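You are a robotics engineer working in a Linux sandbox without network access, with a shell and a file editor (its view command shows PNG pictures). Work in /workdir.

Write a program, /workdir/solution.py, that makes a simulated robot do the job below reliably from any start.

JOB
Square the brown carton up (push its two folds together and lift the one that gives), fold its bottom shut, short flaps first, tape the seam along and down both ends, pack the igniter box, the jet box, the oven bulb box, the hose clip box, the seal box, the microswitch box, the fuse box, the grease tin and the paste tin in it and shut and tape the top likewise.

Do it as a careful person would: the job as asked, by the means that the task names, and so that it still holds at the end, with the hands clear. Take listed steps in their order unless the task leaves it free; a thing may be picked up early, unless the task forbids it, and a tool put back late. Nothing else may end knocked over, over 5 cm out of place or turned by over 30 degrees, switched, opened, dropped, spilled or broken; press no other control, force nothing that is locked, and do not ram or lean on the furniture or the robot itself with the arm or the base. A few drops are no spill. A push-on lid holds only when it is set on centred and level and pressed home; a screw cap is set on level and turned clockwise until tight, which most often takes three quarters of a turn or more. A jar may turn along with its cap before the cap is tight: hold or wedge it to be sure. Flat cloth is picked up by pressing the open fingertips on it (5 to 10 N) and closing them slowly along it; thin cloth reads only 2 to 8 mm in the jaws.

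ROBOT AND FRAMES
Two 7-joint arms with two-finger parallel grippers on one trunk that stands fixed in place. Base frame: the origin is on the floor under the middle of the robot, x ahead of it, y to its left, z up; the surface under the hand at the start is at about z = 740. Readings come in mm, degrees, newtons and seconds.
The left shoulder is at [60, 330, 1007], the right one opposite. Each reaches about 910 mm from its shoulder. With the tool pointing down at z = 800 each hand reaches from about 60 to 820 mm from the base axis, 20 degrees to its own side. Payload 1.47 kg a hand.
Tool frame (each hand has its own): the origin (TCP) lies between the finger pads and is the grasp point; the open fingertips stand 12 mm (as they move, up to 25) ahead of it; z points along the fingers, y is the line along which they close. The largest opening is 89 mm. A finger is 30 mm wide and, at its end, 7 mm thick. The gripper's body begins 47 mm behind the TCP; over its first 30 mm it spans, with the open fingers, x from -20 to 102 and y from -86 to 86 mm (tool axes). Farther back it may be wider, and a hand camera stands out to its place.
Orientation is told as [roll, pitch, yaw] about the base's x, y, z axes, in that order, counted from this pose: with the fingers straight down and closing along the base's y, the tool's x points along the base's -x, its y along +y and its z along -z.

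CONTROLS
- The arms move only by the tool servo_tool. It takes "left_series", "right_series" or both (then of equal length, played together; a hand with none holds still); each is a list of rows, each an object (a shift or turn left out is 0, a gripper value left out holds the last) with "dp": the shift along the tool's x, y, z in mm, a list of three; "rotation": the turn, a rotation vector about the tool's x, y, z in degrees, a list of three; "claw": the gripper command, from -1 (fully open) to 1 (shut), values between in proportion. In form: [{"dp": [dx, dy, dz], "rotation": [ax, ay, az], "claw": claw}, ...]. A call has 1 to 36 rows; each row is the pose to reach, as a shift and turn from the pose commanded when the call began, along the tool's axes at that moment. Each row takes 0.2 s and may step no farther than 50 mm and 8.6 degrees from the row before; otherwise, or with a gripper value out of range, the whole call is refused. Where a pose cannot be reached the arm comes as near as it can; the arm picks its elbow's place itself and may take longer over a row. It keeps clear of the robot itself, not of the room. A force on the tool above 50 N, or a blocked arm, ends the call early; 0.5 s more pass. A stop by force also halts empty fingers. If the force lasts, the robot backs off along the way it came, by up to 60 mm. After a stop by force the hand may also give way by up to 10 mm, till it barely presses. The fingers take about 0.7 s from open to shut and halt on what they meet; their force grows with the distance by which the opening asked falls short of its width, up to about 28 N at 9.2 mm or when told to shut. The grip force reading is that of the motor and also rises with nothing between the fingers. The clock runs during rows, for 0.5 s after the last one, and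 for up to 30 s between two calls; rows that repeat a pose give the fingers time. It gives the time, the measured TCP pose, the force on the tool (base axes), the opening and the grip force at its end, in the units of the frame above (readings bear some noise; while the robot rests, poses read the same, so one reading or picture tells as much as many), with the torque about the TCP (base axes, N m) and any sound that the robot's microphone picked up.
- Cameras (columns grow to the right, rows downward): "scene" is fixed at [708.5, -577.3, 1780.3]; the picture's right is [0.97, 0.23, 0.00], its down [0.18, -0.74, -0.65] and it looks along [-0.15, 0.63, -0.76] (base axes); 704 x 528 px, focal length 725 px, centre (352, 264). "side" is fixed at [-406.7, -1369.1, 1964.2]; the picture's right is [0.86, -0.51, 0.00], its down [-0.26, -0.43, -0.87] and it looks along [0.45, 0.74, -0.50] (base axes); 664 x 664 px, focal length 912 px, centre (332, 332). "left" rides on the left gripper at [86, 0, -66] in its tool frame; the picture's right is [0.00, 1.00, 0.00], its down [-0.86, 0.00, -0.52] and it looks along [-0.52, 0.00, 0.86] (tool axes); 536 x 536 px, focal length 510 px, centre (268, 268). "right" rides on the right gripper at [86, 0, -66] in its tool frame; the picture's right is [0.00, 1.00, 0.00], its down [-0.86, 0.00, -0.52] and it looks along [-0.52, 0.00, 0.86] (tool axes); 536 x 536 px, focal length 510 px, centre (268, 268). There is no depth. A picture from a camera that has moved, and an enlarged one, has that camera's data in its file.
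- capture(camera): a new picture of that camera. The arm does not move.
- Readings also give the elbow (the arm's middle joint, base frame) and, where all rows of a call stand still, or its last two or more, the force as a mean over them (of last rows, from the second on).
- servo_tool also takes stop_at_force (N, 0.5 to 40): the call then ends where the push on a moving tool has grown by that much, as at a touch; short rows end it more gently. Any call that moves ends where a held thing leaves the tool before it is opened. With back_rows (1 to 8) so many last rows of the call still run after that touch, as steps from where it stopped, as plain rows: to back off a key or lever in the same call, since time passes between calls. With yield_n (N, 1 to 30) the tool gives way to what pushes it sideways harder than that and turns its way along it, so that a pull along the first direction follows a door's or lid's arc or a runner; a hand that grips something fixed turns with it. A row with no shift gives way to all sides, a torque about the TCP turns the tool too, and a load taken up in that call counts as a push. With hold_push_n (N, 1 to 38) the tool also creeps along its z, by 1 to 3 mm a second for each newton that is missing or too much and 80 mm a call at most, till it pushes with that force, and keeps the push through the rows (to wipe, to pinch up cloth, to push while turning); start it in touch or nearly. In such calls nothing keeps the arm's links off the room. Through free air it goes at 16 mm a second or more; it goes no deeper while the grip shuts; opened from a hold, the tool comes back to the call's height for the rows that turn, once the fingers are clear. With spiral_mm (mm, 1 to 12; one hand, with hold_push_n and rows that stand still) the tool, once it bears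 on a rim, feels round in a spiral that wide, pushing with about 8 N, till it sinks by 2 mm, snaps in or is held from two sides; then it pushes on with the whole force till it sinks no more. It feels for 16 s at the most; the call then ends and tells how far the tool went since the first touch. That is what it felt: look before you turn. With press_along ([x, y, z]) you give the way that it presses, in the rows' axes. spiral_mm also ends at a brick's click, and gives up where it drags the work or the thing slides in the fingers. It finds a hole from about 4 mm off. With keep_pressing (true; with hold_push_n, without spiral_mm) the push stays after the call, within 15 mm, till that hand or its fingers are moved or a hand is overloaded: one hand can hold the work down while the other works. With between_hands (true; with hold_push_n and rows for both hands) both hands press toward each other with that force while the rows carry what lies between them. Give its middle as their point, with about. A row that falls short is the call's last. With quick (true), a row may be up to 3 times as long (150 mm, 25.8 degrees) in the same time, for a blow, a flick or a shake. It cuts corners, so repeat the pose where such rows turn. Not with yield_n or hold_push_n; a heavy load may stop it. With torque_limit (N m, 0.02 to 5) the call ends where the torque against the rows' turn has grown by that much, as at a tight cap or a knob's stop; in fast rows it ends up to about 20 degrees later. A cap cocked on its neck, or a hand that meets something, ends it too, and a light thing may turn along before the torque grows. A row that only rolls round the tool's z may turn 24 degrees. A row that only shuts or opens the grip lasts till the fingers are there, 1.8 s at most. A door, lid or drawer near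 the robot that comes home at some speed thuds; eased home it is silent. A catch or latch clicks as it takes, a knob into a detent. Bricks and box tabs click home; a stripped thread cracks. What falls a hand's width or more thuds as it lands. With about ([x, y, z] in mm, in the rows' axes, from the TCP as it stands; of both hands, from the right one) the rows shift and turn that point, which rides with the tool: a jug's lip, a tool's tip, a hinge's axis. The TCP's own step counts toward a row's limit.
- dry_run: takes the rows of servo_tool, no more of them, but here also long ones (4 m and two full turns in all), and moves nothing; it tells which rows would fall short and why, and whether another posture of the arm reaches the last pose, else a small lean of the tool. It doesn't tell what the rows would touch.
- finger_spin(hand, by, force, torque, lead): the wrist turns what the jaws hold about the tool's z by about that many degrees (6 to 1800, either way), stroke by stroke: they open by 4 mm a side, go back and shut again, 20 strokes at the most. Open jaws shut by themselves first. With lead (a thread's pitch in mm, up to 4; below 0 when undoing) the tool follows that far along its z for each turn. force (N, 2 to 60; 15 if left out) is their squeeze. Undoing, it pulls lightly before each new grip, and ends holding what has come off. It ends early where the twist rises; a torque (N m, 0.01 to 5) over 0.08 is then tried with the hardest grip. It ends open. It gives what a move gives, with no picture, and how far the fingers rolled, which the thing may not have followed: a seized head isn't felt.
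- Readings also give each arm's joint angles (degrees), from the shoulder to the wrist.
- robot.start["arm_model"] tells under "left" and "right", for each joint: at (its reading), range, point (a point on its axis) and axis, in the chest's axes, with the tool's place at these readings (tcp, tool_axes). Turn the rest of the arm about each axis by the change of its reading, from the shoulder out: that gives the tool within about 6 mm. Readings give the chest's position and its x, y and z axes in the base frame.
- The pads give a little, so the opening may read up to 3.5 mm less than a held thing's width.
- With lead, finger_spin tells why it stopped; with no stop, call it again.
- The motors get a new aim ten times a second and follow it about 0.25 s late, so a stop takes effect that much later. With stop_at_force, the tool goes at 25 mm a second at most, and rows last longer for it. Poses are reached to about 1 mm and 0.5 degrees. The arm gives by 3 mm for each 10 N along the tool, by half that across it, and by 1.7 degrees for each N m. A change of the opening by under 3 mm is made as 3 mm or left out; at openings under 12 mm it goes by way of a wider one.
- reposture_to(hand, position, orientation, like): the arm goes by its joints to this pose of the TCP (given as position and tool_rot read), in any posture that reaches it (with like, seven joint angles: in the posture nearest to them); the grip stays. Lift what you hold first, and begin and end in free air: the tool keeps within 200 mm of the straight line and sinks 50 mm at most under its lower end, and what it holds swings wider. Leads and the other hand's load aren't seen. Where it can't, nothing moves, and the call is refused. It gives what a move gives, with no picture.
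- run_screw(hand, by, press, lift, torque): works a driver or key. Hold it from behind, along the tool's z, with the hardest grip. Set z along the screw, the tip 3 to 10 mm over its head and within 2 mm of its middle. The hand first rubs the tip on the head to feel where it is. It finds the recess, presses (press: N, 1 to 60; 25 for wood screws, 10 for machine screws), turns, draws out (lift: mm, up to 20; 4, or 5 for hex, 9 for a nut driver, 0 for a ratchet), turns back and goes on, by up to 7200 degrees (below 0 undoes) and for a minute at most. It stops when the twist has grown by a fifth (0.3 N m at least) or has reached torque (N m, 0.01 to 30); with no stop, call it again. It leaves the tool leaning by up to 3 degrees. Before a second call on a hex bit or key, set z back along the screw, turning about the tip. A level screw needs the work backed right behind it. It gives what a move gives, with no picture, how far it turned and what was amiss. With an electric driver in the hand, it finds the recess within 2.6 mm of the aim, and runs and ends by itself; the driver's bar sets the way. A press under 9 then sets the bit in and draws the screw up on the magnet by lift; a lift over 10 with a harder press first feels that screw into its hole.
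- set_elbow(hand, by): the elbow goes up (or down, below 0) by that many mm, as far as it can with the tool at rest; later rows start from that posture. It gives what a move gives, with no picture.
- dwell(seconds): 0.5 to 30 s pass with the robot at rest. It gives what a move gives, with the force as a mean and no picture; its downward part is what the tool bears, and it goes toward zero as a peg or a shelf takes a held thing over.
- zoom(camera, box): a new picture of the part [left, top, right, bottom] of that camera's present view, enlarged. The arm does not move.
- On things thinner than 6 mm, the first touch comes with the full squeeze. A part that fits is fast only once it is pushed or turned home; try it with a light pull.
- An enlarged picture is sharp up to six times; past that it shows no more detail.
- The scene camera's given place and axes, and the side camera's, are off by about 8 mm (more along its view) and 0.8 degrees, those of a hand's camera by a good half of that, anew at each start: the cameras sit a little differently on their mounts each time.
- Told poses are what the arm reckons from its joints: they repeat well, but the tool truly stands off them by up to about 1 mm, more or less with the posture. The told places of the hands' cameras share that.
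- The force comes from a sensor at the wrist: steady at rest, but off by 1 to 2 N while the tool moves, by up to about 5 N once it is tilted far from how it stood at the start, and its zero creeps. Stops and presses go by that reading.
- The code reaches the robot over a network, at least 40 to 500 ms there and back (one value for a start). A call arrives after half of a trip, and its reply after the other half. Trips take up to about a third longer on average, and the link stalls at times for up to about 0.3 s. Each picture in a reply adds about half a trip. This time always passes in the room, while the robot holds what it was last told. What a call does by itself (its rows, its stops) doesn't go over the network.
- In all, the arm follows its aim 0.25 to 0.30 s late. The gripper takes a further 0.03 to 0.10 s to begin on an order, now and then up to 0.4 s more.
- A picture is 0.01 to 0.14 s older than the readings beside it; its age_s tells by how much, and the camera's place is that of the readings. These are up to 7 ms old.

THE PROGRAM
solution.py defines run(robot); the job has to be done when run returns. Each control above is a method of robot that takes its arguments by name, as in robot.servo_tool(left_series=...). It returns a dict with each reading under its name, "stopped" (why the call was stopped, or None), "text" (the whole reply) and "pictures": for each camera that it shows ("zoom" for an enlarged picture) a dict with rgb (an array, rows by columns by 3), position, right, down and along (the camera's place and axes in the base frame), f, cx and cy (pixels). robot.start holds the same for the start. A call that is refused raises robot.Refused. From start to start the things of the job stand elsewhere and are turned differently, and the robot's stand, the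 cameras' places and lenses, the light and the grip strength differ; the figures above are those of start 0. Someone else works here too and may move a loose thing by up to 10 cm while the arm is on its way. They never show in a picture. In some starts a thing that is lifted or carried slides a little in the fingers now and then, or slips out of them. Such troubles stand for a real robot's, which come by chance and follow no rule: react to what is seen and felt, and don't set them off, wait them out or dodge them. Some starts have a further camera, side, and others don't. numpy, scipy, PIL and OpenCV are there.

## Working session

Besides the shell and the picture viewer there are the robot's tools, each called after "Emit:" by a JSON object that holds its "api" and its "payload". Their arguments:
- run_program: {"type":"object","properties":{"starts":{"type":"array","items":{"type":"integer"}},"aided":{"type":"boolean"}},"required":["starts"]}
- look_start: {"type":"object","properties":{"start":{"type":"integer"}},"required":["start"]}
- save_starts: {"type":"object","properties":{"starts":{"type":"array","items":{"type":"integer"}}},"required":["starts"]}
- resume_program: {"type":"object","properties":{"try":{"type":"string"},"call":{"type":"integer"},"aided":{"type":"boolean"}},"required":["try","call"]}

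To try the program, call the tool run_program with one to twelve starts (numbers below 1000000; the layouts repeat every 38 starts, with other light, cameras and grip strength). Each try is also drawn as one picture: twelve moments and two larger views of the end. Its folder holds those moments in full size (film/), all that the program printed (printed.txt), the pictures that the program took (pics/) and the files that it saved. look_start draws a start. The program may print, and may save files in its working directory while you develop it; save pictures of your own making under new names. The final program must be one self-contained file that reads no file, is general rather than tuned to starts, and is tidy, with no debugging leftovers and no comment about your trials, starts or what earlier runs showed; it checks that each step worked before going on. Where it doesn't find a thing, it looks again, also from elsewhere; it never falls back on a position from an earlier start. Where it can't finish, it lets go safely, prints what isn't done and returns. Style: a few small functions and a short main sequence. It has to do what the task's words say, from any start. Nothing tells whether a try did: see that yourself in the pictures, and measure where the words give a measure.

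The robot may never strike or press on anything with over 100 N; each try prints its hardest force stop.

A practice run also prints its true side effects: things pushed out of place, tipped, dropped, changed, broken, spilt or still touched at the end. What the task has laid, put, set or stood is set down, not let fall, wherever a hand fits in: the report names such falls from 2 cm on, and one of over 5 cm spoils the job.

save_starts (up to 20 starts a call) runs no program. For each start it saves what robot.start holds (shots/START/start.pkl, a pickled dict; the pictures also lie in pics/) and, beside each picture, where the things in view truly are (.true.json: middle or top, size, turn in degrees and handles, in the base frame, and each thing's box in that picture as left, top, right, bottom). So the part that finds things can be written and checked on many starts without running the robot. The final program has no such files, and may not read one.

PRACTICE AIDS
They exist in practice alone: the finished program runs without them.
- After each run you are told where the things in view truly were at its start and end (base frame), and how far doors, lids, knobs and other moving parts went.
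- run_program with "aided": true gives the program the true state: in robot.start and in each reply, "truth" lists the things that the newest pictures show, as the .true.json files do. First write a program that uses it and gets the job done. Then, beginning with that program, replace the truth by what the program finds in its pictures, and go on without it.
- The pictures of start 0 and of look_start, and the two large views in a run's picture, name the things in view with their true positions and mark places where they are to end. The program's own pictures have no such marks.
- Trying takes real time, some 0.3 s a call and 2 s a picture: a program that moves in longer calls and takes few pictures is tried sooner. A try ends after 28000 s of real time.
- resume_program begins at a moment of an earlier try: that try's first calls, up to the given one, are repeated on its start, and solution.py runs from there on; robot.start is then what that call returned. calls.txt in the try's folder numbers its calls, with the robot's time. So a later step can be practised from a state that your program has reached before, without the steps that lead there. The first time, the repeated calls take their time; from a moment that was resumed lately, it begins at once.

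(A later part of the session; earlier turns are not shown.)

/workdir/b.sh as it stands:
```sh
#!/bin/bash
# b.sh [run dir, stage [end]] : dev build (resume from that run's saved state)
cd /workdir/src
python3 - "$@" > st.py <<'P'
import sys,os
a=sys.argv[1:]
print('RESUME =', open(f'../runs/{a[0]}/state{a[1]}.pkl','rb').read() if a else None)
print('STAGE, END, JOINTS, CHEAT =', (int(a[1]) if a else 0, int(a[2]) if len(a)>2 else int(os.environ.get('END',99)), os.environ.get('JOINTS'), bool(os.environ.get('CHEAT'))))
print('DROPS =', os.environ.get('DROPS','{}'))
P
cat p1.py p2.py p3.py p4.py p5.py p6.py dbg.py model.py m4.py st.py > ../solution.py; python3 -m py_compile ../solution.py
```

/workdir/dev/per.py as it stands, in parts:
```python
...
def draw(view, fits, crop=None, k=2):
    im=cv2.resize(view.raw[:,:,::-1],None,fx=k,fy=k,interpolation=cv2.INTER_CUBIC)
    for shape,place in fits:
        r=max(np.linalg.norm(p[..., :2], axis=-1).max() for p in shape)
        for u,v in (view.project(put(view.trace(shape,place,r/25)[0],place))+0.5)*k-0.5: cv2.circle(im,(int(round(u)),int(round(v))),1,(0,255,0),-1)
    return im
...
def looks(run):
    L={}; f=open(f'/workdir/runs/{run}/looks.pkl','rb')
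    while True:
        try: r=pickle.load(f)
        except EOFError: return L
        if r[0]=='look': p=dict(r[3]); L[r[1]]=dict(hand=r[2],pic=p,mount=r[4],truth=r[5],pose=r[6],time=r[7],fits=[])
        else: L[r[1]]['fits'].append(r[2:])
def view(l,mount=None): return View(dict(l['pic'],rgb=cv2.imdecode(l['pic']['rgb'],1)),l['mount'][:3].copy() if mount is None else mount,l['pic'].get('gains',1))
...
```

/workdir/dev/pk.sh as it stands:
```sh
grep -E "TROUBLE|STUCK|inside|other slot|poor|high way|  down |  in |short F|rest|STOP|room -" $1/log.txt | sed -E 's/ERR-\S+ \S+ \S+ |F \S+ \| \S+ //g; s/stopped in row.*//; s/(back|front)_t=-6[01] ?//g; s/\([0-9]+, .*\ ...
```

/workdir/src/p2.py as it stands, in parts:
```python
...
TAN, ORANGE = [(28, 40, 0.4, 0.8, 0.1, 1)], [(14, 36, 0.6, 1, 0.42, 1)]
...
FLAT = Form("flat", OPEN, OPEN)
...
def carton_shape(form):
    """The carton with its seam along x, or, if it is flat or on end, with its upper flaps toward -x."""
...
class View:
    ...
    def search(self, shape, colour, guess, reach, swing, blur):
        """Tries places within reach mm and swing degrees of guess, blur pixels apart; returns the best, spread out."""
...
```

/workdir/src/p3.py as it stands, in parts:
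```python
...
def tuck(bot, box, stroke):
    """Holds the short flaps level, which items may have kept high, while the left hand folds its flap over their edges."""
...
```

```bash
cd /workdir
./b.sh && OMP_NUM_THREADS=1 timeout 500 python3 dev/fake.py 2>&1 | tail -40 | cut -c1-200
```

```text
skip 2 skip 4 skip 28 skip 34 
find_things l  wall[5] 27@8,9@16,5@31
find_things/fly l  wall[5] 27@8,9@16,5@31
tumble0 l  q4[1] 166@10
take_gun r  q4[4] 168@13,167@11,167@17
tape_seam2/fly r  inv[1] 52@10
lay_gun/fly r  wall[4] 25@19,17@33,12@13
lay_gun r  q4[7] 169@24,169@1,169@18 err[1] 12@20
return_gun r  q4[5] 168@13,167@17,167@24 jump[2] 43@33,42@31
tumble3 r  q4[2] 166@33,166@19 hit[1] -6@21
fill/fly l  wall[1] 3@6
fill l  wall[3] 6@31,5@6,1@8
pick_up l  wall[2] 8@6,3@8
lower l  wall[3] 8@31,6@6,2@8
release l  wall[1] 8@31
tape_seam6/fly r  inv[3] 31@27,30@14,30@10
tape_seam6 r  lim[4] -0@7,-0@16,-1@10 wall[4] 20@19,17@33,12@13
```

Emit:
{"api": "run_program", "payload": {"starts": [13,27,8,11,33,6,18,37], "aided": true}}

```text
start 13: the program ran to its end; ended at 1583 s after 711 calls; force stops 0; side effects: none; picture: runs/057_start13/film.png
truly, at the start (base frame, mm): brown carton middle [514.0, 51.0, 742.0], turned -73.0 degrees; igniter box middle [411.0, 352.0, 758.0], turned -129.0 degrees; brown carton inside top [472.0, 37.0, 818.0], turned -73.0 degrees; jet box middle [683.0, 301.0, 754.0], turned 154.0 degrees; oven bulb box middle [495.0, 399.0, 757.0], turned 70.0 degrees; hose clip box middle [808.0, 221.0, 756.0], turned 70.0 degrees; seal box middle [508.0, 315.0, 753.0], turned -11.0 degrees; microswitch box middle [609.0, 356.0, 755.0], turned 170.0 degrees; fuse box middle [534.0, 242.0, 752.0], turned -79.0 degrees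; grease tin middle [662.0, 215.0, 756.0], turned 41.0 degrees; paste tin middle [829.0, 327.0, 756.0], turned 125.0 degrees; brown carton back bottom flap middle [474.0, -119.0, 751.0], turned to 0.0 degrees (shut 90.0, open 0.0); brown carton back wall middle [559.0, -92.0, 751.0], turned to 178.0 degrees (shut 90.0, open 0.0); brown carton right bottom flap middle [489.0, -151.0, 744.0], turned to -0.0 degrees (shut 90.0, open 0.0); brown carton front bottom flap middle [430.0, 24.0, 742.0], turned to 0.0 degrees (shut 90.0, open 0.0); brown carton left bottom flap middle [423.0, 59.0, 748.0], turned to 0.0 degrees (shut 90.0, open 0.0)
truly, at the end (base frame, mm): brown carton middle [509.0, 17.0, 793.0], turned -20.0 degrees; igniter box middle [474.0, -7.0, 764.0], turned 71.0 degrees; brown carton inside top [482.0, -55.0, 748.0], turned -20.0 degrees; jet box middle [521.0, -123.0, 761.0], turned -109.0 degrees; oven bulb box middle [449.0, -97.0, 763.0], turned -109.0 degrees; hose clip box middle [453.0, -51.0, 763.0], turned -107.0 degrees; seal box middle [551.0, -38.0, 760.0], turned -110.0 degrees; microswitch box middle [524.0, -75.0, 763.0], turned 71.0 degrees; fuse box middle [467.0, -98.0, 790.0], turned 69.0 degrees; grease tin middle [491.0, -64.0, 792.0], turned -68.0 degrees; paste tin middle [494.0, -19.0, 796.0], turned 7.0 degrees; brown carton back top flap middle [448.0, -164.0, 853.0], turned to -75.6 degrees (shut 90.0, open 0.0); red tape gun middle [560.0, -328.0, 769.0], turned -17.0 degrees; brown carton front top flap middle [512.0, 25.0, 880.0], turned to -14.1 degrees (shut 90.0, open 0.0); brown carton back wall middle [461.0, -129.0, 792.0], turned to 92.5 degrees (shut 90.0, open 0.0); brown carton right top flap middle [553.0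, -84.0, 844.0], turned to 83.4 degrees (shut 90.0, open 0.0)
truly, parts that move: brown carton back bottom flap turns from 90 (shut) to 0 (open) degrees: 0 at the start, 0 to 90.3 on the way, 89.9 at the end; brown carton back wall turns from 90 (shut) to 0 (open) degrees: 178 at the start, 47.9 to 178 on the way, 92.5 at the end; brown carton right bottom flap turns from 90 (shut) to 0 (open) degrees: -0 at the start, -0 to 150.1 on the way, 89.8 at the end; brown carton front bottom flap turns from 90 (shut) to 0 (open) degrees: 0 at the start, 0 to 90.3 on the way, 89.9 at the end; brown carton left bottom flap turns from 90 (shut) to 0 (open) degrees: 0 at the start, 0 to 150.3 on the way, 89.7 at the end; brown carton right wall turns from 90 (shut) to 0 (open) degrees: 2 at the start, 2 to 135 on the way, 87.5 at the end; brown carton left top flap turns from 90 (shut) to 0 (open) degrees: 0 at the start, 0 to 153.2 on the way, 89.9 at the end; brown carton left wall turns from 90 (shut) to 0 (open) degrees: 2 at the start, 2 to 135 on the way, 87.5 at the end
packing: stopped in row 5 (left hand): the held thing left the tool; the commanded pose is now the measured one
tape: the left hand did not meet the carton
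tape: the left hand did not meet the carton
tape: the left hand did not meet the carton
Stopped, because the carton did not take the form that it should have. Not done: tape its top

start 27: the program ran to its end; ended at 1366 s after 660 calls; force stops 0; side effects: none; picture: runs/057_start27/film.png
truly, at the start (base frame, mm): brown carton middle [469.0, 228.0, 742.0], turned -85.0 degrees; igniter box middle [525.0, 425.0, 758.0], turned 139.0 degrees; brown carton inside top [424.0, 224.0, 818.0], turned -85.0 degrees; jet box middle [411.0, 525.0, 754.0], turned -14.0 degrees; oven bulb box middle [437.0, 411.0, 757.0], turned -71.0 degrees; hose clip box middle [712.0, 266.0, 756.0], turned 137.0 degrees; seal box middle [664.0, 343.0, 753.0], turned 167.0 degrees; microswitch box middle [609.0, 461.0, 755.0], turned 143.0 degrees; fuse box middle [711.0, 510.0, 752.0], turned 90.0 degrees; grease tin middle [801.0, 484.0, 756.0], turned 150.0 degrees; paste tin middle [729.0, 441.0, 756.0], turned 85.0 degrees; brown carton back bottom flap middle [395.0, 71.0, 751.0], turned to 0.0 degrees (shut 90.0, open 0.0); brown carton right bottom flap middle [402.0, 36.0, 744.0], turned to -0.0 degrees (shut 90.0, open 0.0); brown carton back wall middle [483.0, 79.0, 751.0], turned to 178.0 degrees (shut 90.0, open 0.0); brown carton right wall middle [486.0, 44.0, 744.0], turned to 2.0 degrees (shut 90.0, open 0.0); brown carton front bottom flap middle [380.0, 220.0, 742.0], turned to 0.0 degrees (shut 90.0, open 0.0)
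truly, at the end (base frame, mm): brown carton middle [568.0, 181.0, 792.0], turned -15.0 degrees; igniter box middle [533.0, 161.0, 764.0], turned 74.0 degrees; brown carton inside top [548.0, 107.0, 748.0], turned -15.0 degrees; jet box middle [582.0, 47.0, 761.0], turned 73.0 degrees; oven bulb box middle [512.0, 67.0, 763.0], turned 75.0 degrees; hose clip box middle [514.0, 116.0, 763.0], turned -104.0 degrees; seal box middle [610.0, 134.0, 760.0], turned 75.0 degrees; microswitch box middle [585.0, 95.0, 762.0], turned 75.0 degrees; fuse box middle [528.0, 67.0, 791.0], turned -105.0 degrees; grease tin middle [554.0, 105.0, 792.0], turned 48.0 degrees; paste tin middle [575.0, 154.0, 789.0], turned -30.0 degrees; brown carton left top flap middle [478.0, 127.0, 839.0], turned to 90.6 degrees (shut 90.0, open 0.0); brown carton front top flap middle [558.0, 144.0, 843.0], turned to 90.1 degrees (shut 90.0, open 0.0); brown carton left wall middle [441.0, 136.0, 792.0], turned to 88.9 degrees (shut 90.0, open 0.0); brown carton back top flap middle [540.0, 69.0, 843.0], turned to 90.3 degrees (shut 90.0, open 0.0); brown carton right top flap middle [620.0, 87.0, 839.0], turned to 90.0 degrees (shut 90.0, open 0.0)
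truly, parts that move: brown carton back bottom flap turns from 90 (shut) to 0 (open) degrees: 0 at the start, 0 to 90.3 on the way, 90 at the end; brown carton right bottom flap turns from 90 (shut) to 0 (open) degrees: -0 at the start, -0 to 150.3 on the way, 89.7 at the end; brown carton back wall turns from 90 (shut) to 0 (open) degrees: 178 at the start, 68.3 to 178 on the way, 91.1 at the end; brown carton right wall turns from 90 (shut) to 0 (open) degrees: 2 at the start, 2 to 135 on the way, 88.9 at the end; brown carton front bottom flap turns from 90 (shut) to 0 (open) degrees: 0 at the start, 0 to 90.3 on the way, 90 at the end; brown carton left bottom flap turns from 90 (shut) to 0 (open) degrees: 0 at the start, 0 to 150.1 on the way, 89.7 at the end; brown carton left wall turns from 90 (shut) to 0 (open) degrees: 2 at the start, 2 to 135 on the way, 88.9 at the end; brown carton left top flap turns from 90 (shut) to 0 (open) degrees: 0 at the start, 0 to 151.9 on the way, 90.6 at the end

start 8: the program ran to its end; ended at 1861 s after 903 calls; force stops 0; side effects: none; picture: runs/057_start8/film.png
truly, at the start (base frame, mm): brown carton middle [625.0, 150.0, 742.0], turned -89.0 degrees; igniter box middle [510.0, 376.0, 758.0], turned -47.0 degrees; brown carton inside top [580.0, 149.0, 818.0], turned -89.0 degrees; jet box middle [510.0, 297.0, 754.0], turned -86.0 degrees; oven bulb box middle [613.0, 376.0, 757.0], turned -161.0 degrees; hose clip box middle [698.0, 380.0, 756.0], turned 94.0 degrees; seal box middle [863.0, 378.0, 753.0], turned -11.0 degrees; microswitch box middle [691.0, 312.0, 755.0], turned 81.0 degrees; fuse box middle [825.0, 213.0, 752.0], turned -162.0 degrees; grease tin middle [778.0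, 328.0, 756.0], turned -175.0 degrees; paste tin middle [824.0, 141.0, 756.0], turned -85.0 degrees; brown carton back bottom flap middle [539.0, -2.0, 751.0], turned to 0.0 degrees (shut 90.0, open 0.0); brown carton back wall middle [627.0, 0.0, 751.0], turned to 178.0 degrees (shut 90.0, open 0.0); brown carton back top flap middle [716.0, 2.0, 751.0], turned to 0.0 degrees (shut 90.0, open 0.0); red tape gun middle [684.0, -204.0, 769.0], turned 22.0 degrees; brown carton front bottom flap middle [536.0, 148.0, 742.0], turned to 0.0 degrees (shut 90.0, open 0.0)
truly, at the end (base frame, mm): brown carton middle [567.0, 111.0, 792.0], turned -20.0 degrees; igniter box middle [536.0, 86.0, 764.0], turned -112.0 degrees; brown carton inside top [542.0, 38.0, 748.0], turned -20.0 degrees; jet box middle [584.0, -29.0, 761.0], turned -108.0 degrees; oven bulb box middle [512.0, -5.0, 763.0], turned -107.0 degrees; hose clip box middle [516.0, 44.0, 762.0], turned 74.0 degrees; seal box middle [612.0, 60.0, 760.0], turned -108.0 degrees; microswitch box middle [589.0, 21.0, 762.0], turned 72.0 degrees; fuse box middle [527.0, -9.0, 791.0], turned -108.0 degrees; grease tin middle [555.0, 30.0, 792.0], turned 75.0 degrees; paste tin middle [558.0, 80.0, 796.0], turned 153.0 degrees; brown carton front top flap middle [570.0, 118.0, 880.0], turned to -12.0 degrees (shut 90.0, open 0.0); brown carton left top flap middle [475.0, 63.0, 839.0], turned to 90.3 degrees (shut 90.0, open 0.0); brown carton back top flap middle [509.0, -72.0, 841.0], turned to -93.4 degrees (shut 90.0, open 0.0); brown carton left wall middle [439.0, 75.0, 792.0], turned to 87.7 degrees (shut 90.0, open 0.0); brown carton right top flap middle [614.0, 11.0, 844.0], turned to 83.1 degrees (shut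 90.0, open 0.0)
truly, parts that move: brown carton back bottom flap turns from 90 (shut) to 0 (open) degrees: 0 at the start, 0 to 90.3 on the way, 89.9 at the end; brown carton back wall turns from 90 (shut) to 0 (open) degrees: 178 at the start, 79 to 178 on the way, 92.3 at the end; brown carton back top flap turns from 90 (shut) to 0 (open) degrees: 0 at the start, -162.8 to 1.1 on the way, -93.4 at the end; brown carton front bottom flap turns from 90 (shut) to 0 (open) degrees: 0 at the start, 0 to 90.3 on the way, 89.9 at the end; brown carton left bottom flap turns from 90 (shut) to 0 (open) degrees: 0 at the start, 0 to 149.3 on the way, 89.7 at the end; brown carton left wall turns from 90 (shut) to 0 (open) degrees: 2 at the start, 2 to 135 on the way, 87.7 at the end; brown carton right wall turns from 90 (shut) to 0 (open) degrees: 2 at the start, 2 to 135 on the way, 87.7 at the end; brown carton right bottom flap turns from 90 (shut) to 0 (open) degrees: -0 at the start, -0 to 150.3 on the way, 89.7 at the end
packing: stopped in row 4 (left hand): the held thing left the tool; the commanded pose is now the measured one
packing: stopped in row 25 (left hand): the held thing left the tool; the commanded pose is now the measured one
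tape: the left hand did not meet the carton
tape: the left hand did not meet the carton
tape: the left hand did not meet the carton
tape: the left hand did not meet the carton
Stopped, because the tape does not reach down both ends. Not done: tape its top

start 11: the program ran to its end; ended at 1354 s after 686 calls; force stops 0; side effects: none; picture: runs/057_start11/film.png
truly, at the start (base frame, mm): brown carton middle [461.0, 90.0, 742.0], turned -95.0 degrees; igniter box middle [442.0, 340.0, 758.0], turned 77.0 degrees; brown carton inside top [416.0, 94.0, 818.0], turned -95.0 degrees; jet box middle [401.0, 262.0, 754.0], turned 42.0 degrees; oven bulb box middle [488.0, 402.0, 757.0], turned 82.0 degrees; hose clip box middle [531.0, 297.0, 756.0], turned -2.0 degrees; seal box middle [632.0, 344.0, 753.0], turned 1.0 degrees; microswitch box middle [723.0, 194.0, 755.0], turned 13.0 degrees; fuse box middle [826.0, 277.0, 752.0], turned -16.0 degrees; grease tin middle [690.0, 276.0, 756.0], turned 166.0 degrees; paste tin middle [670.0, 90.0, 756.0], turned 14.0 degrees; brown carton back wall middle [447.0, -60.0, 751.0], turned to 178.0 degrees (shut 90.0, open 0.0); brown carton back top flap middle [535.0, -68.0, 751.0], turned to 0.0 degrees (shut 90.0, open 0.0); brown carton left wall middle [464.0, 125.0, 748.0], turned to 2.0 degrees (shut 90.0, open 0.0); brown carton back bottom flap middle [358.0, -51.0, 751.0], turned to 0.0 degrees (shut 90.0, open 0.0); brown carton right wall middle [443.0, -95.0, 744.0], turned to 2.0 degrees (shut 90.0, open 0.0)
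truly, at the end (base frame, mm): brown carton middle [565.0, 44.0, 792.0], turned -15.0 degrees; igniter box middle [530.0, 19.0, 764.0], turned -105.0 degrees; brown carton inside top [545.0, -31.0, 748.0], turned -15.0 degrees; jet box middle [580.0, -90.0, 761.0], turned 75.0 degrees; oven bulb box middle [510.0, -72.0, 763.0], turned -104.0 degrees; hose clip box middle [513.0, -24.0, 763.0], turned -104.0 degrees; seal box middle [605.0, 1.0, 760.0], turned -103.0 degrees; microswitch box middle [584.0, -43.0, 763.0], turned -105.0 degrees; fuse box middle [525.0, -73.0, 791.0], turned 76.0 degrees; grease tin middle [552.0, -34.0, 792.0], turned 37.0 degrees; paste tin middle [552.0, 11.0, 796.0], turned -86.0 degrees; red tape gun middle [558.0, -241.0, 769.0], turned 1.0 degrees; brown carton back top flap middle [537.0, -68.0, 843.0], turned to 90.3 degrees (shut 90.0, open 0.0); brown carton back wall middle [527.0, -105.0, 792.0], turned to 90.7 degrees (shut 90.0, open 0.0); brown carton front top flap middle [555.0, 7.0, 843.0], turned to 90.3 degrees (shut 90.0, open 0.0); brown carton left top flap middle [475.0, -11.0, 839.0], turned to 90.0 degrees (shut 90.0, open 0.0)
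truly, parts that move: brown carton back wall turns from 90 (shut) to 0 (open) degrees: 178 at the start, 77.4 to 178 on the way, 90.7 at the end; brown carton back top flap turns from 90 (shut) to 0 (open) degrees: 0 at the start, -109 to 90.3 on the way, 90.3 at the end; brown carton left wall turns from 90 (shut) to 0 (open) degrees: 2 at the start, 2 to 134.4 on the way, 89.3 at the end; brown carton back bottom flap turns from 90 (shut) to 0 (open) degrees: 0 at the start, 0 to 90.4 on the way, 90 at the end; brown carton right wall turns from 90 (shut) to 0 (open) degrees: 2 at the start, 2 to 134.4 on the way, 89.3 at the end; brown carton right top flap turns from 90 (shut) to 0 (open) degrees: -0 at the start, -0 to 141.2 on the way, 90 at the end; brown carton left bottom flap turns from 90 (shut) to 0 (open) degrees: 0 at the start, 0 to 150.4 on the way, 89.7 at the end; brown carton right bottom flap turns from 90 (shut) to 0 (open) degrees: -0 at the start, -0 to 152.1 on the way, 89.7 at the end
packing: stopped in row 12 (left hand): the held thing left the tool; the commanded pose is now the measured one

start 33: the program ran to its end; ended at 1419 s after 722 calls; force stops 0; side effects: none; picture: runs/057_start33/film.png
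truly, at the start (base frame, mm): brown carton middle [562.0, 47.0, 742.0], turned -84.0 degrees; igniter box middle [483.0, 287.0, 758.0], turned -20.0 degrees; brown carton inside top [518.0, 42.0, 818.0], turned -84.0 degrees; jet box middle [781.0, 355.0, 754.0], turned 140.0 degrees; oven bulb box middle [496.0, 385.0, 757.0], turned -96.0 degrees; hose clip box middle [583.0, 357.0, 756.0], turned -132.0 degrees; seal box middle [735.0, 90.0, 753.0], turned 170.0 degrees; microswitch box middle [574.0, 268.0, 755.0], turned 40.0 degrees; fuse box middle [708.0, 370.0, 752.0], turned -151.0 degrees; grease tin middle [700.0, 220.0, 756.0], turned -61.0 degrees; paste tin middle [468.0, 207.0, 756.0], turned 65.0 degrees; brown carton back bottom flap middle [490.0, -112.0, 751.0], turned to 0.0 degrees (shut 90.0, open 0.0); brown carton front bottom flap middle [474.0, 37.0, 742.0], turned to 0.0 degrees (shut 90.0, open 0.0); brown carton left bottom flap middle [474.0, 72.0, 748.0], turned to 0.0 degrees (shut 90.0, open 0.0); brown carton right bottom flap middle [498.0, -147.0, 744.0], turned to -0.0 degrees (shut 90.0, open 0.0); brown carton back wall middle [579.0, -102.0, 751.0], turned to 178.0 degrees (shut 90.0, open 0.0)
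truly, at the end (base frame, mm): brown carton middle [529.0, 14.0, 792.0], turned -16.0 degrees; igniter box middle [496.0, -12.0, 764.0], turned -106.0 degrees; brown carton inside top [508.0, -60.0, 748.0], turned -16.0 degrees; jet box middle [548.0, -125.0, 761.0], turned -105.0 degrees; oven bulb box middle [475.0, -104.0, 763.0], turned 71.0 degrees; hose clip box middle [479.0, -56.0, 762.0], turned 75.0 degrees; seal box middle [574.0, -37.0, 760.0], turned 72.0 degrees; microswitch box middle [554.0, -78.0, 762.0], turned -106.0 degrees; fuse box middle [490.0, -106.0, 791.0], turned -111.0 degrees; grease tin middle [518.0, -69.0, 792.0], turned -159.0 degrees; paste tin middle [519.0, -20.0, 796.0], turned -45.0 degrees; brown carton back top flap middle [476.0, -170.0, 853.0], turned to -75.6 degrees (shut 90.0, open 0.0); brown carton back wall middle [486.0, -134.0, 792.0], turned to 90.2 degrees (shut 90.0, open 0.0); brown carton front top flap middle [530.0, 17.0, 881.0], turned to -5.2 degrees (shut 90.0, open 0.0); red tape gun middle [594.0, -328.0, 769.0], turned -1.0 degrees; brown carton right top flap middle [579.0, -81.0, 844.0], turned to 83.1 degrees (shut 90.0, open 0.0)
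truly, parts that move: brown carton back bottom flap turns from 90 (shut) to 0 (open) degrees: 0 at the start, 0 to 90.3 on the way, 90 at the end; brown carton front bottom flap turns from 90 (shut) to 0 (open) degrees: 0 at the start, 0 to 90.3 on the way, 90 at the end; brown carton left bottom flap turns from 90 (shut) to 0 (open) degrees: 0 at the start, 0 to 151.8 on the way, 89.7 at the end; brown carton right bottom flap turns from 90 (shut) to 0 (open) degrees: -0 at the start, -0 to 148.4 on the way, 89.7 at the end; brown carton back wall turns from 90 (shut) to 0 (open) degrees: 178 at the start, 67.6 to 178 on the way, 90.2 at the end; brown carton right wall turns from 90 (shut) to 0 (open) degrees: 2 at the start, 2 to 135 on the way, 89.8 at the end; brown carton right top flap turns from 90 (shut) to 0 (open) degrees: -0 at the start, -0 to 141.2 on the way, 83.1 at the end; brown carton left wall turns from 90 (shut) to 0 (open) degrees: 2 at the start, 2 to 135 on the way, 89.8 at the end
shift: something was in the hand's way
tape: the tape gun is no longer where it was
tape: the left hand did not meet the carton
tape: the left hand did not meet the carton
Stopped, because the tape does not reach down both ends. Not done: tape its top

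start 6: the program ran to its end; ended at 132 s after 69 calls; force stops 0; side effects: none; picture: runs/057_start6/film.png
truly, at the start (base frame, mm): brown carton middle [582.0, 98.0, 742.0], turned -94.0 degrees; igniter box middle [619.0, 369.0, 758.0], turned 161.0 degrees; brown carton inside top [538.0, 101.0, 818.0], turned -94.0 degrees; jet box middle [532.0, 282.0, 754.0], turned 12.0 degrees; oven bulb box middle [879.0, 381.0, 757.0], turned 74.0 degrees; hose clip box middle [609.0, 271.0, 756.0], turned 24.0 degrees; seal box middle [796.0, 102.0, 753.0], turned 130.0 degrees; microswitch box middle [694.0, 337.0, 755.0], turned 66.0 degrees; fuse box middle [778.0, 360.0, 752.0], turned -87.0 degrees; grease tin middle [828.0, 282.0, 756.0], turned -124.0 degrees; paste tin middle [710.0, 251.0, 756.0], turned 174.0 degrees; brown carton back bottom flap middle [484.0, -46.0, 751.0], turned to 0.0 degrees (shut 90.0, open 0.0); brown carton right bottom flap middle [485.0, -81.0, 744.0], turned to -0.0 degrees (shut 90.0, open 0.0); brown carton back wall middle [572.0, -52.0, 751.0], turned to 178.0 degrees (shut 90.0, open 0.0); brown carton right wall middle [570.0, -87.0, 744.0], turned to 2.0 degrees (shut 90.0, open 0.0); brown carton front bottom flap middle [494.0, 104.0, 742.0], turned to 0.0 degrees (shut 90.0, open 0.0)
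truly, at the end (base frame, mm): brown carton middle [582.0, 98.0, 742.0], turned -94.0 degrees; igniter box middle [619.0, 369.0, 758.0], turned 161.0 degrees; brown carton inside top [538.0, 101.0, 818.0], turned -94.0 degrees; jet box middle [532.0, 282.0, 754.0], turned 12.0 degrees; oven bulb box middle [879.0, 381.0, 757.0], turned 74.0 degrees; hose clip box middle [608.0, 279.0, 756.0], turned 22.0 degrees; seal box middle [796.0, 102.0, 753.0], turned 130.0 degrees; microswitch box middle [694.0, 337.0, 755.0], turned 66.0 degrees; fuse box middle [778.0, 360.0, 752.0], turned -87.0 degrees; grease tin middle [828.0, 282.0, 756.0], turned -124.0 degrees; paste tin middle [710.0, 251.0, 756.0], turned 174.0 degrees; brown carton left bottom flap middle [500.0, 138.0, 748.0], turned to 0.0 degrees (shut 90.0, open 0.0); red tape gun middle [639.0, -286.0, 769.0], turned -2.0 degrees; brown carton front bottom flap middle [493.0, 104.0, 742.0], turned to -0.0 degrees (shut 90.0, open 0.0); brown carton left wall middle [584.0, 133.0, 748.0], turned to 2.0 degrees (shut 90.0, open 0.0); brown carton right bottom flap middle [486.0, -81.0, 744.0], turned to 0.0 degrees (shut 90.0, open 0.0)
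truly, parts that move: brown carton back bottom flap turns from 90 (shut) to 0 (open) degrees: 0 at the start, 0 to 0 on the way, 0 at the end; brown carton right bottom flap turns from 90 (shut) to 0 (open) degrees: -0 at the start, -0 to -0 on the way, 0 at the end; brown carton back wall turns from 90 (shut) to 0 (open) degrees: 178 at the start, 178 to 178 on the way, 178 at the end; brown carton right wall turns from 90 (shut) to 0 (open) degrees: 2 at the start, 2 to 2 on the way, 2 at the end; brown carton front bottom flap turns from 90 (shut) to 0 (open) degrees: 0 at the start, 0 to 0 on the way, -0 at the end; brown carton left bottom flap turns from 90 (shut) to 0 (open) degrees: 0 at the start, 0 to 0 on the way, 0 at the end; brown carton left wall turns from 90 (shut) to 0 (open) degrees: 2 at the start, 2 to 2 on the way, 2 at the end; brown carton right top flap turns from 90 (shut) to 0 (open) degrees: -0 at the start, -0 to -0 on the way, 0 at the end
square_up: something was in the hand's way
square_up: something was in the hand's way
square_up: something was in the hand's way
Stopped, because the carton did not take the form that it should have. Not done: square the carton up, fold its bottom shut, tape its bottom, turn it upright, pack it, fold its top shut, tape its top

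start 18: the program ran to its end; ended at 1943 s after 911 calls; force stops 0; side effects: none; picture: runs/057_start18/film.png
truly, at the start (base frame, mm): brown carton middle [519.0, 119.0, 742.0], turned -90.0 degrees; igniter box middle [390.0, 392.0, 758.0], turned 24.0 degrees; brown carton inside top [474.0, 120.0, 818.0], turned -90.0 degrees; jet box middle [372.0, 254.0, 754.0], turned 173.0 degrees; oven bulb box middle [519.0, 307.0, 757.0], turned 110.0 degrees; hose clip box middle [432.0, 290.0, 756.0], turned -175.0 degrees; seal box middle [717.0, 233.0, 753.0], turned -47.0 degrees; microswitch box middle [697.0, 92.0, 755.0], turned 154.0 degrees; fuse box middle [615.0, 368.0, 752.0], turned -16.0 degrees; grease tin middle [591.0, 290.0, 756.0], turned -91.0 degrees; paste tin middle [759.0, 356.0, 756.0], turned 13.0 degrees; brown carton back bottom flap middle [429.0, -30.0, 751.0], turned to 0.0 degrees (shut 90.0, open 0.0); brown carton back wall middle [518.0, -31.0, 751.0], turned to 178.0 degrees (shut 90.0, open 0.0); brown carton right bottom flap middle [433.0, -65.0, 744.0], turned to -0.0 degrees (shut 90.0, open 0.0); brown carton right wall middle [518.0, -66.0, 744.0], turned to 2.0 degrees (shut 90.0, open 0.0); brown carton front bottom flap middle [430.0, 120.0, 742.0], turned to 0.0 degrees (shut 90.0, open 0.0)
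truly, at the end (base frame, mm): brown carton middle [511.0, -72.0, 792.0], turned -10.0 degrees; igniter box middle [482.0, -96.0, 764.0], turned -100.0 degrees; brown carton inside top [498.0, -148.0, 748.0], turned -10.0 degrees; jet box middle [544.0, -202.0, 761.0], turned -99.0 degrees; oven bulb box middle [471.0, -192.0, 763.0], turned -99.0 degrees; hose clip box middle [469.0, -142.0, 762.0], turned -98.0 degrees; seal box middle [560.0, -111.0, 760.0], turned 81.0 degrees; microswitch box middle [545.0, -154.0, 762.0], turned 82.0 degrees; fuse box middle [487.0, -190.0, 791.0], turned 80.0 degrees; grease tin middle [510.0, -148.0, 792.0], turned 169.0 degrees; paste tin middle [504.0, -104.0, 796.0], turned -74.0 degrees; brown carton back top flap middle [482.0, -258.0, 860.0], turned to -64.0 degrees (shut 90.0, open 0.0); brown carton left top flap middle [425.0, -135.0, 848.0], turned to 76.7 degrees (shut 90.0, open 0.0); brown carton back wall middle [487.0, -224.0, 792.0], turned to 91.0 degrees (shut 90.0, open 0.0); brown carton right top flap middle [572.0, -161.0, 844.0], turned to 83.3 degrees (shut 90.0, open 0.0); red tape gun middle [544.0, -298.0, 769.0], turned -11.0 degrees
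truly, parts that move: brown carton back bottom flap turns from 90 (shut) to 0 (open) degrees: 0 at the start, 0 to 90.3 on the way, 90 at the end; brown carton back wall turns from 90 (shut) to 0 (open) degrees: 178 at the start, 69 to 178 on the way, 91 at the end; brown carton right bottom flap turns from 90 (shut) to 0 (open) degrees: -0 at the start, -0 to 149.6 on the way, 89.7 at the end; brown carton right wall turns from 90 (shut) to 0 (open) degrees: 2 at the start, 2 to 134.6 on the way, 89 at the end; brown carton front bottom flap turns from 90 (shut) to 0 (open) degrees: 0 at the start, 0 to 90.3 on the way, 89.9 at the end; brown carton left bottom flap turns from 90 (shut) to 0 (open) degrees: 0 at the start, 0 to 150.2 on the way, 89.7 at the end; brown carton left wall turns from 90 (shut) to 0 (open) degrees: 2 at the start, 2 to 134.6 on the way, 89 at the end; brown carton left top flap turns from 90 (shut) to 0 (open) degrees: 0 at the start, 0 to 133.4 on the way, 76.7 at the end
packing: stopped in row 4 (left hand): the held thing left the tool; the commanded pose is now the measured one
packing: stopped in row 19 (left hand): the held thing left the tool; the commanded pose is now the measured one
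shift: something was in the hand's way
tape: the tape gun is no longer where it was
shift: something was in the hand's way
tape: the tape gun is no longer where it was
shift: something was in the hand's way
tape: the tape gun is no longer where it was
Stopped, because the tape does not reach down both ends. Not done: tape its top

start 37: the program ran to its end; ended at 1341 s after 644 calls; force stops 0; side effects: none; picture: runs/057_start37/film.png
truly, at the start (base frame, mm): brown carton middle [576.0, 128.0, 742.0], turned -70.0 degrees; igniter box middle [451.0, 417.0, 758.0], turned 64.0 degrees; brown carton inside top [534.0, 112.0, 818.0], turned -70.0 degrees; jet box middle [437.0, 323.0, 754.0], turned -1.0 degrees; oven bulb box middle [561.0, 422.0, 757.0], turned -74.0 degrees; hose clip box middle [526.0, 337.0, 756.0], turned 50.0 degrees; seal box middle [706.0, 415.0, 753.0], turned 171.0 degrees; microswitch box middle [628.0, 328.0, 755.0], turned 75.0 degrees; fuse box middle [792.0, 384.0, 752.0], turned 78.0 degrees; grease tin middle [724.0, 251.0, 756.0], turned -174.0 degrees; paste tin middle [708.0, 321.0, 756.0], turned 129.0 degrees; brown carton back bottom flap middle [544.0, -44.0, 751.0], turned to 0.0 degrees (shut 90.0, open 0.0); brown carton right bottom flap middle [560.0, -75.0, 744.0], turned to -0.0 degrees (shut 90.0, open 0.0); brown carton front bottom flap middle [492.0, 97.0, 742.0], turned to 0.0 degrees (shut 90.0, open 0.0); brown carton back wall middle [627.0, -13.0, 751.0], turned to 178.0 degrees (shut 90.0, open 0.0); brown carton left bottom flap middle [484.0, 131.0, 748.0], turned to 0.0 degrees (shut 90.0, open 0.0)
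truly, at the end (base frame, mm): brown carton middle [558.0, 87.0, 792.0], turned -15.0 degrees; igniter box middle [525.0, 59.0, 764.0], turned 76.0 degrees; brown carton inside top [538.0, 12.0, 748.0], turned -15.0 degrees; jet box middle [580.0, -45.0, 761.0], turned 75.0 degrees; oven bulb box middle [507.0, -31.0, 763.0], turned 78.0 degrees; hose clip box middle [508.0, 14.0, 763.0], turned -101.0 degrees; seal box middle [607.0, 37.0, 760.0], turned 71.0 degrees; microswitch box middle [585.0, 1.0, 762.0], turned -106.0 degrees; fuse box middle [522.0, -34.0, 791.0], turned -108.0 degrees; grease tin middle [553.0, 4.0, 792.0], turned 98.0 degrees; paste tin middle [568.0, 49.0, 787.0], turned 39.0 degrees; brown carton front top flap middle [548.0, 50.0, 843.0], turned to 90.3 degrees (shut 90.0, open 0.0); brown carton left top flap middle [469.0, 31.0, 839.0], turned to 90.0 degrees (shut 90.0, open 0.0); brown carton left wall middle [431.0, 40.0, 792.0], turned to 89.0 degrees (shut 90.0, open 0.0); brown carton back top flap middle [531.0, -26.0, 843.0], turned to 90.3 degrees (shut 90.0, open 0.0); brown carton back wall middle [521.0, -63.0, 792.0], turned to 91.0 degrees (shut 90.0, open 0.0)
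truly, parts that move: brown carton back bottom flap turns from 90 (shut) to 0 (open) degrees: 0 at the start, 0 to 90.3 on the way, 90 at the end; brown carton right bottom flap turns from 90 (shut) to 0 (open) degrees: -0 at the start, -0 to 150.9 on the way, 89.7 at the end; brown carton front bottom flap turns from 90 (shut) to 0 (open) degrees: 0 at the start, 0 to 90.3 on the way, 89.9 at the end; brown carton back wall turns from 90 (shut) to 0 (open) degrees: 178 at the start, 66 to 178 on the way, 91 at the end; brown carton left bottom flap turns from 90 (shut) to 0 (open) degrees: 0 at the start, 0 to 150.7 on the way, 89.7 at the end; brown carton right wall turns from 90 (shut) to 0 (open) degrees: 2 at the start, 2 to 135 on the way, 89 at the end; brown carton left top flap turns from 90 (shut) to 0 (open) degrees: 0 at the start, 0 to 135.9 on the way, 90 at the end; brown carton left wall turns from 90 (shut) to 0 (open) degrees: 2 at the start, 2 to 135 on the way, 89 at the end
```

```bash
cd /workdir && for s in 13 8 33 18 11; do echo "-- $s"; awk '/== stage 5/,/== stage 6/' runs/057_start$s/log.txt | sed -E 's/stopped in row/row/; s/; the commanded.*//; s/\(\(([-0-9, ]+)\), \(90, 90\)\)/[\1]/' | cut -c1-150 | sed -n '2,11p'; done; echo; cut -c1-170 runs/057_start6/log.txt | head -12
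```

```text
-- 13
#1088 short F 4,-0,1 | -2,2,2 right_t=141 left_t=137 (520, 5, 792, -5, 90)
#1094 short rest F 0,-0,-0 | 0,-0,-0 left_t=79 right_t=84 back_t=-61 front_t=-61 (520, 5, 792, -5, 90)
   see 43 carton [89, -61] 1.05 err 1.2 -2.7 0.7
   see 43 carton [0, -61] 0.86 err 1.1 -2.7 0.7
#1128 holding F 1,0,0 | 0,-0,2 back_t=-61 (520, 5, 792, -5, 90)
#1140 tucked F 0,3,-0 | 0,-1,1 front_t=-27 (515, -52, 792, -4, 90)
#1143 tuck rest F 1,1,0 | 1,-0,0 front_t=-28 left_t=79 right_t=84 back_t=-61 (515, -53, 793, -4, 90)
#1163 long F 0,1,-0 | 0,-0,-1 front_t=-34 left_t=79 right_t=84 back_wall=93 back_t=-64 (514, -58, 792, -4, 90)
#1166 long rest F 0,0,0 | 1,0,-0 front_t=-44 left_t=79 right_t=83 back_t=-64 back_wall=93 (511, -64, 792, -2, 90)
   see 44 carton [90, 50] 0.85 err -0.3 -5.6 -2.5
-- 8
#1154 short F 3,-0,2 | -3,1,2 left_t=135 right_t=141 (586, 106, 792, -6, 90)
#1160 short rest F 0,-0,0 | -1,-0,1 left_t=79 right_t=84 back_t=-61 front_t=-61 (586, 106, 792, -6, 90)
   see 54 carton [89, -61] 1.07 err 4.0 0.2 1.4
   see 54 carton [0, -61] 0.82 err 3.8 0.1 1.2
#1192 holding F 0,-0,0 | -1,-0,2 back_t=-61 (586, 106, 792, -6, 90)
#1204 tucked F -0,2,0 | -1,-1,1 front_t=-28 (580, 51, 792, -5, 90)
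#1206 tuck rest F 0,1,0 | -1,-1,0 front_t=-29 left_t=79 right_t=84 back_t=-61 (581, 51, 792, -5, 90)
#1228 long F 0,0,-0 | -0,-1,1 front_t=-34 right_t=84 left_t=79 back_t=-64 (580, 45, 792, -5, 90)
#1230 long rest F 0,0,-0 | 0,-1,1 front_t=-44 left_t=78 right_t=83 back_t=-64 (579, 39, 792, -5, 90)
   see 55 carton [90, 50] 0.88 err 0.5 -2.6 -1.1
-- 33
#914 short F 3,-0,1 | -2,2,3 right_t=141 left_t=133 (546, -2, 792, -5, 90)
#920 short rest F -0,0,-0 | -0,0,0 left_t=76 right_t=84 back_t=-61 front_t=-60 (546, -2, 792, -5, 90)
   see 39 carton [89, -61] 1.03 err -0.3 -1.8 -0.1
   see 39 carton [0, -61] 0.79 err 0.5 -3.3 -0.1
#950 holding F -0,-0,0 | 0,0,2 back_t=-61 (546, -2, 792, -5, 90)
#962 tucked F 0,2,0 | -0,-0,1 front_t=-26 (540, -58, 792, -6, 90)
#964 tuck rest F -0,1,-0 | -1,0,-0 front_t=-27 left_t=76 right_t=83 back_t=-61 (540, -58, 792, -5, 90)
#984 long F -0,1,-1 | -0,-0,1 front_t=-32 left_t=76 right_t=83 back_t=-64 (540, -63, 792, -5, 90)
#986 long rest F -0,-0,-0 | -0,-0,0 front_t=-43 left_t=76 right_t=83 back_t=-64 (537, -69, 792, -4, 90)
   see 40 carton [90, 50] 0.90 err -0.8 -4.8 -0.4
-- 18
#1471 short F 4,0,1 | -1,1,2 left_t=133 right_t=141 (506, 77, 792, -5, 90)
#1477 short rest F 1,0,0 | 1,0,-1 left_t=77 right_t=84 front_t=-61 back_t=-61 (506, 77, 792, -5, 90)
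   see 83 carton [89, -61] 1.09 err 3.6 0.7 1.0
   see 83 carton [0, -61] 0.88 err 1.5 0.8 0.4
#1511 holding F 0,1,0 | 2,0,1 back_t=-61 (506, 77, 792, -5, 90)
#1523 tucked F 1,3,0 | 1,-0,0 front_t=-18 (502, 30, 792, -4, 90)
#1526 tuck rest F 1,2,0 | 1,-0,-1 front_t=-18 left_t=77 right_t=84 back_t=-61 (502, 30, 792, -4, 90)
#1546 long F 0,1,0 | 1,-1,-1 front_t=-32 right_t=84 left_t=77 back_t=-64 (498, 19, 792, -1, 90)
#1548 long rest F 0,1,-0 | 1,-1,-1 front_t=-35 left_t=77 right_t=83 back_t=-63 (497, 14, 792, -1, 90)
   see 84 carton [90, 50] 0.91 err 2.5 -0.4 -2.2
-- 11
#979 short F 4,-0,2 | -2,2,2 right_t=141 left_t=140 (492, 47, 792, -5, 90)
#985 short rest F 0,0,1 | 0,-0,-0 left_t=81 right_t=84 back_t=-61 front_t=-61 (492, 47, 792, -5, 90)
   see 47 carton [89, -61] 1.14 err -1.0 -0.3 0.6
   see 47 carton [0, -61] 0.92 err -0.7 -0.4 0.6
#1014 holding F -0,0,1 | 0,-0,1 back_t=-61 (492, 47, 792, -5, 90)
#1026 tucked F -1,2,1 | 0,-0,1 front_t=-26 (486, -8, 792, -4, 90)
#1028 tuck rest F -0,1,1 | 0,-1,-0 front_t=-27 left_t=81 right_t=84 back_t=-61 (486, -8, 792, -4, 90)
#1048 long F -1,1,-0 | -0,-0,0 front_t=-32 right_t=84 left_t=81 back_t=-64 (481, -13, 792, -2, 90)
#1050 long rest F -0,-0,0 | -0,-0,-1 front_t=-43 right_t=83 left_t=81 back_t=-63 (475, -16, 792, 1, 90)
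   see 48 carton [90, 50] 0.88 err 0.1 -1.9 -0.9

   see 1 carton  0.94 err 5.4 7.7 1.1
   see 3 carton ((0, 0), (0, 0)) 1.00 err 0.8 7.8 0.4
   see 4 tape gun  1.09 err 4.8 -2.0 -0.1
== stage 0 at 28.8
#43 TROUBLE something was in the hand's way F -0,-0,0 | -0,0,1 right_wall=2 left_wall=2 back_wall=178 (582, 98, 746, -94, 2) stopped in row 4 (right hand): the force on t
   see 5 carton ((0, 0), (0, 0)) 0.52 err -6.2 84.2 24.2
   see 5 carton ((0, 0), (0, 0)) 1.00 err 5.0 8.0 1.1
#74 TROUBLE something was in the hand's way F -0,-0,0 | -1,0,1 right_wall=2 left_wall=2 back_wall=178 (582, 98, 746, -94, 2) stopped in row 4 (right hand): the force on t
   see 6 carton ((0, 0), (0, 0)) 0.55 err -21.2 96.2 -17.2
   see 6 carton ((0, 0), (0, 0)) 0.99 err 0.9 8.1 0.6
#105 TROUBLE something was in the hand's way F 0,0,-0 | -0,0,1 right_wall=2 left_wall=2 back_wall=178 (582, 98, 746, -94, 2) stopped in row 4 (right hand): the force on t
   see 7 carton ((0, 0), (0, 0)) 0.56 err -17.6 97.8 -15.1
```

```bash
cd /workdir && cat dev/per.py | head -50; cat dev/sh.py; grep -h "see [1-4] " runs/057_start*/log.txt | cut -c1-70 | paste - - - | head -12
```

```text
import sys, json, time; sys.path.insert(0,'/workdir/dev')
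import tools
exec(open('/workdir/src/p1.py').read()+open('/workdir/src/p2.py').read())
np.set_printoptions(precision=1,suppress=True,linewidth=200)
def draw(view, fits, crop=None, k=2):
    im=cv2.resize(view.raw[:,:,::-1],None,fx=k,fy=k,interpolation=cv2.INTER_CUBIC)
    for shape,place in fits:
        r=max(np.linalg.norm(p[..., :2], axis=-1).max() for p in shape)
        for u,v in (view.project(put(view.trace(shape,place,r/25)[0],place))+0.5)*k-0.5: cv2.circle(im,(int(round(u)),int(round(v))),1,(0,255,0),-1)
    return im
def things(f): return {t['name']:t for t in json.load(open(f[:-4]+'.true.json'))['things']}
import pickle
def looks(run):
    L={}; f=open(f'/workdir/runs/{run}/looks.pkl','rb')
    while True:
        try: r=pickle.load(f)
        except EOFError: return L
        if r[0]=='look': p=dict(r[3]); L[r[1]]=dict(hand=r[2],pic=p,mount=r[4],truth=r[5],pose=r[6],time=r[7],fits=[])
        else: L[r[1]]['fits'].append(r[2:])
def view(l,mount=None): return View(dict(l['pic'],rgb=cv2.imdecode(l['pic']['rgb'],1)),l['mount'][:3].copy() if mount is None else mount,l['pic'].get('gains',1))
def true_mount(L,hand='left'):
    """mount from items at their true places"""
    V=[]
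    for l in L.values():
        if l['hand']!=hand: continue
        v=None
        for name,form,score,place,t in l['fits']:
            if 'box' in name and t is not None and score>1.1 and abs(place-t).max()<9:
                v=v or view(l); V.append((v,v.snap(item_shape(name),place,2),t))
    r=least_squares(lambda m:np.concatenate([v.misses(p,t,m) for v,p,t in V]),np.zeros(6),loss='soft_l1',f_scale=.7)
    return r.x,np.abs(r.fun).mean(),len(V)
from per import *
# sh.py run cols size k...
L=looks(sys.argv[1]); n=int(sys.argv[2]); S=int(sys.argv[3]); ims=[]
for k in sys.argv[4:]:
    im=cv2.resize(cv2.imdecode(L[int(k)]['pic']['rgb'],1)[:,:,::-1],(S,S),interpolation=cv2.INTER_AREA); cv2.putText(im,k,(4,16),0,.55,(0,255,255),2); ims.append(im)
ims+=[0*ims[0]]*(-len(ims)%n); cv2.imwrite('/workdir/v/a.png',np.vstack([np.hstack(ims[i:i+n]) for i in range(0,len(ims),n)]))
   see 1 carton  1.06 err -0.9 -2.3 -0.1	   see 3 carton ((0, 0), (0, 0)) 1.03 err -1.4 0.2 0.5	   see 4 tape gun  1.08 err 2.5 1.1 -0.8
   see 1 carton  1.04 err 3.3 -4.7 1.0	   see 3 carton ((0, 0), (0, 0)) 1.04 err 1.3 -3.2 0.9	   see 4 tape gun  1.11 err 0.8 0.8 0.0
   see 1 carton  1.01 err 3.6 0.7 0.2	   see 3 carton ((0, 0), (0, 0)) 0.97 err -0.5 1.0 -0.1	   see 4 tape gun  1.08 err 4.0 1.0 -0.1
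   see 1 carton  1.02 err -1.7 2.0 -0.2	   see 3 carton ((0, 0), (0, 0)) 0.99 err -1.0 0.4 -0.2	   see 4 tape gun  1.11 err 2.2 0.3 -0.2
   see 1 carton  1.09 err 3.0 -4.8 0.3	   see 3 carton ((0, 0), (0, 0)) 0.98 err 3.5 -4.4 0.3	   see 4 tape gun  1.15 err 2.0 1.3 0.0
   see 1 carton  1.03 err 6.7 -0.3 0.8	   see 3 carton ((0, 0), (0, 0)) 1.05 err 6.5 -0.4 0.8	   see 4 tape gun  1.15 err 2.4 1.7 -0.6
   see 1 carton  0.94 err 5.4 7.7 1.1	   see 3 carton ((0, 0), (0, 0)) 1.00 err 0.8 7.8 0.4	   see 4 tape gun  1.09 err 4.8 -2.0 -0.1
   see 1 carton  0.99 err 6.9 0.1 0.6	   see 3 carton ((0, 0), (0, 0)) 0.98 err 2.1 -0.4 0.2	   see 4 tape gun  1.12 err 0.6 1.1 -0.3
```

```bash
cd /workdir/dev && python3 - <<'E'
from per import *
L=looks('057_start6'); ims=[]
for k in (3,):
    l=L[k]; v=view(l); name,form,score,place,t=l['fits'][0]; print(l['mount'],place,t, l['truth']['brown carton'])
    ims+=[draw(v,[(carton_shape(FLAT),place)],k=1.3),draw(v,[(carton_shape(FLAT),t)],k=1.3)]
    print(v.search(carton_shape(FLAT),TAN,t,0,0,3)[0][0].score)
cv2.imwrite('../v/a.png',np.hstack(ims))
E
```

```text
[-1.9 -3.2  3.2] [577.6  31.  176.4] [576.8  23.2 176. ] {'name': 'brown carton', 'centre': [582.0, 98.0, 742.0], 'size': [220.0, 101.0, 4.0], 'yaw': -94.0, 'tilt': 0, 'foot_top_z': [740.0, 743.0]}
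0.7942766
```

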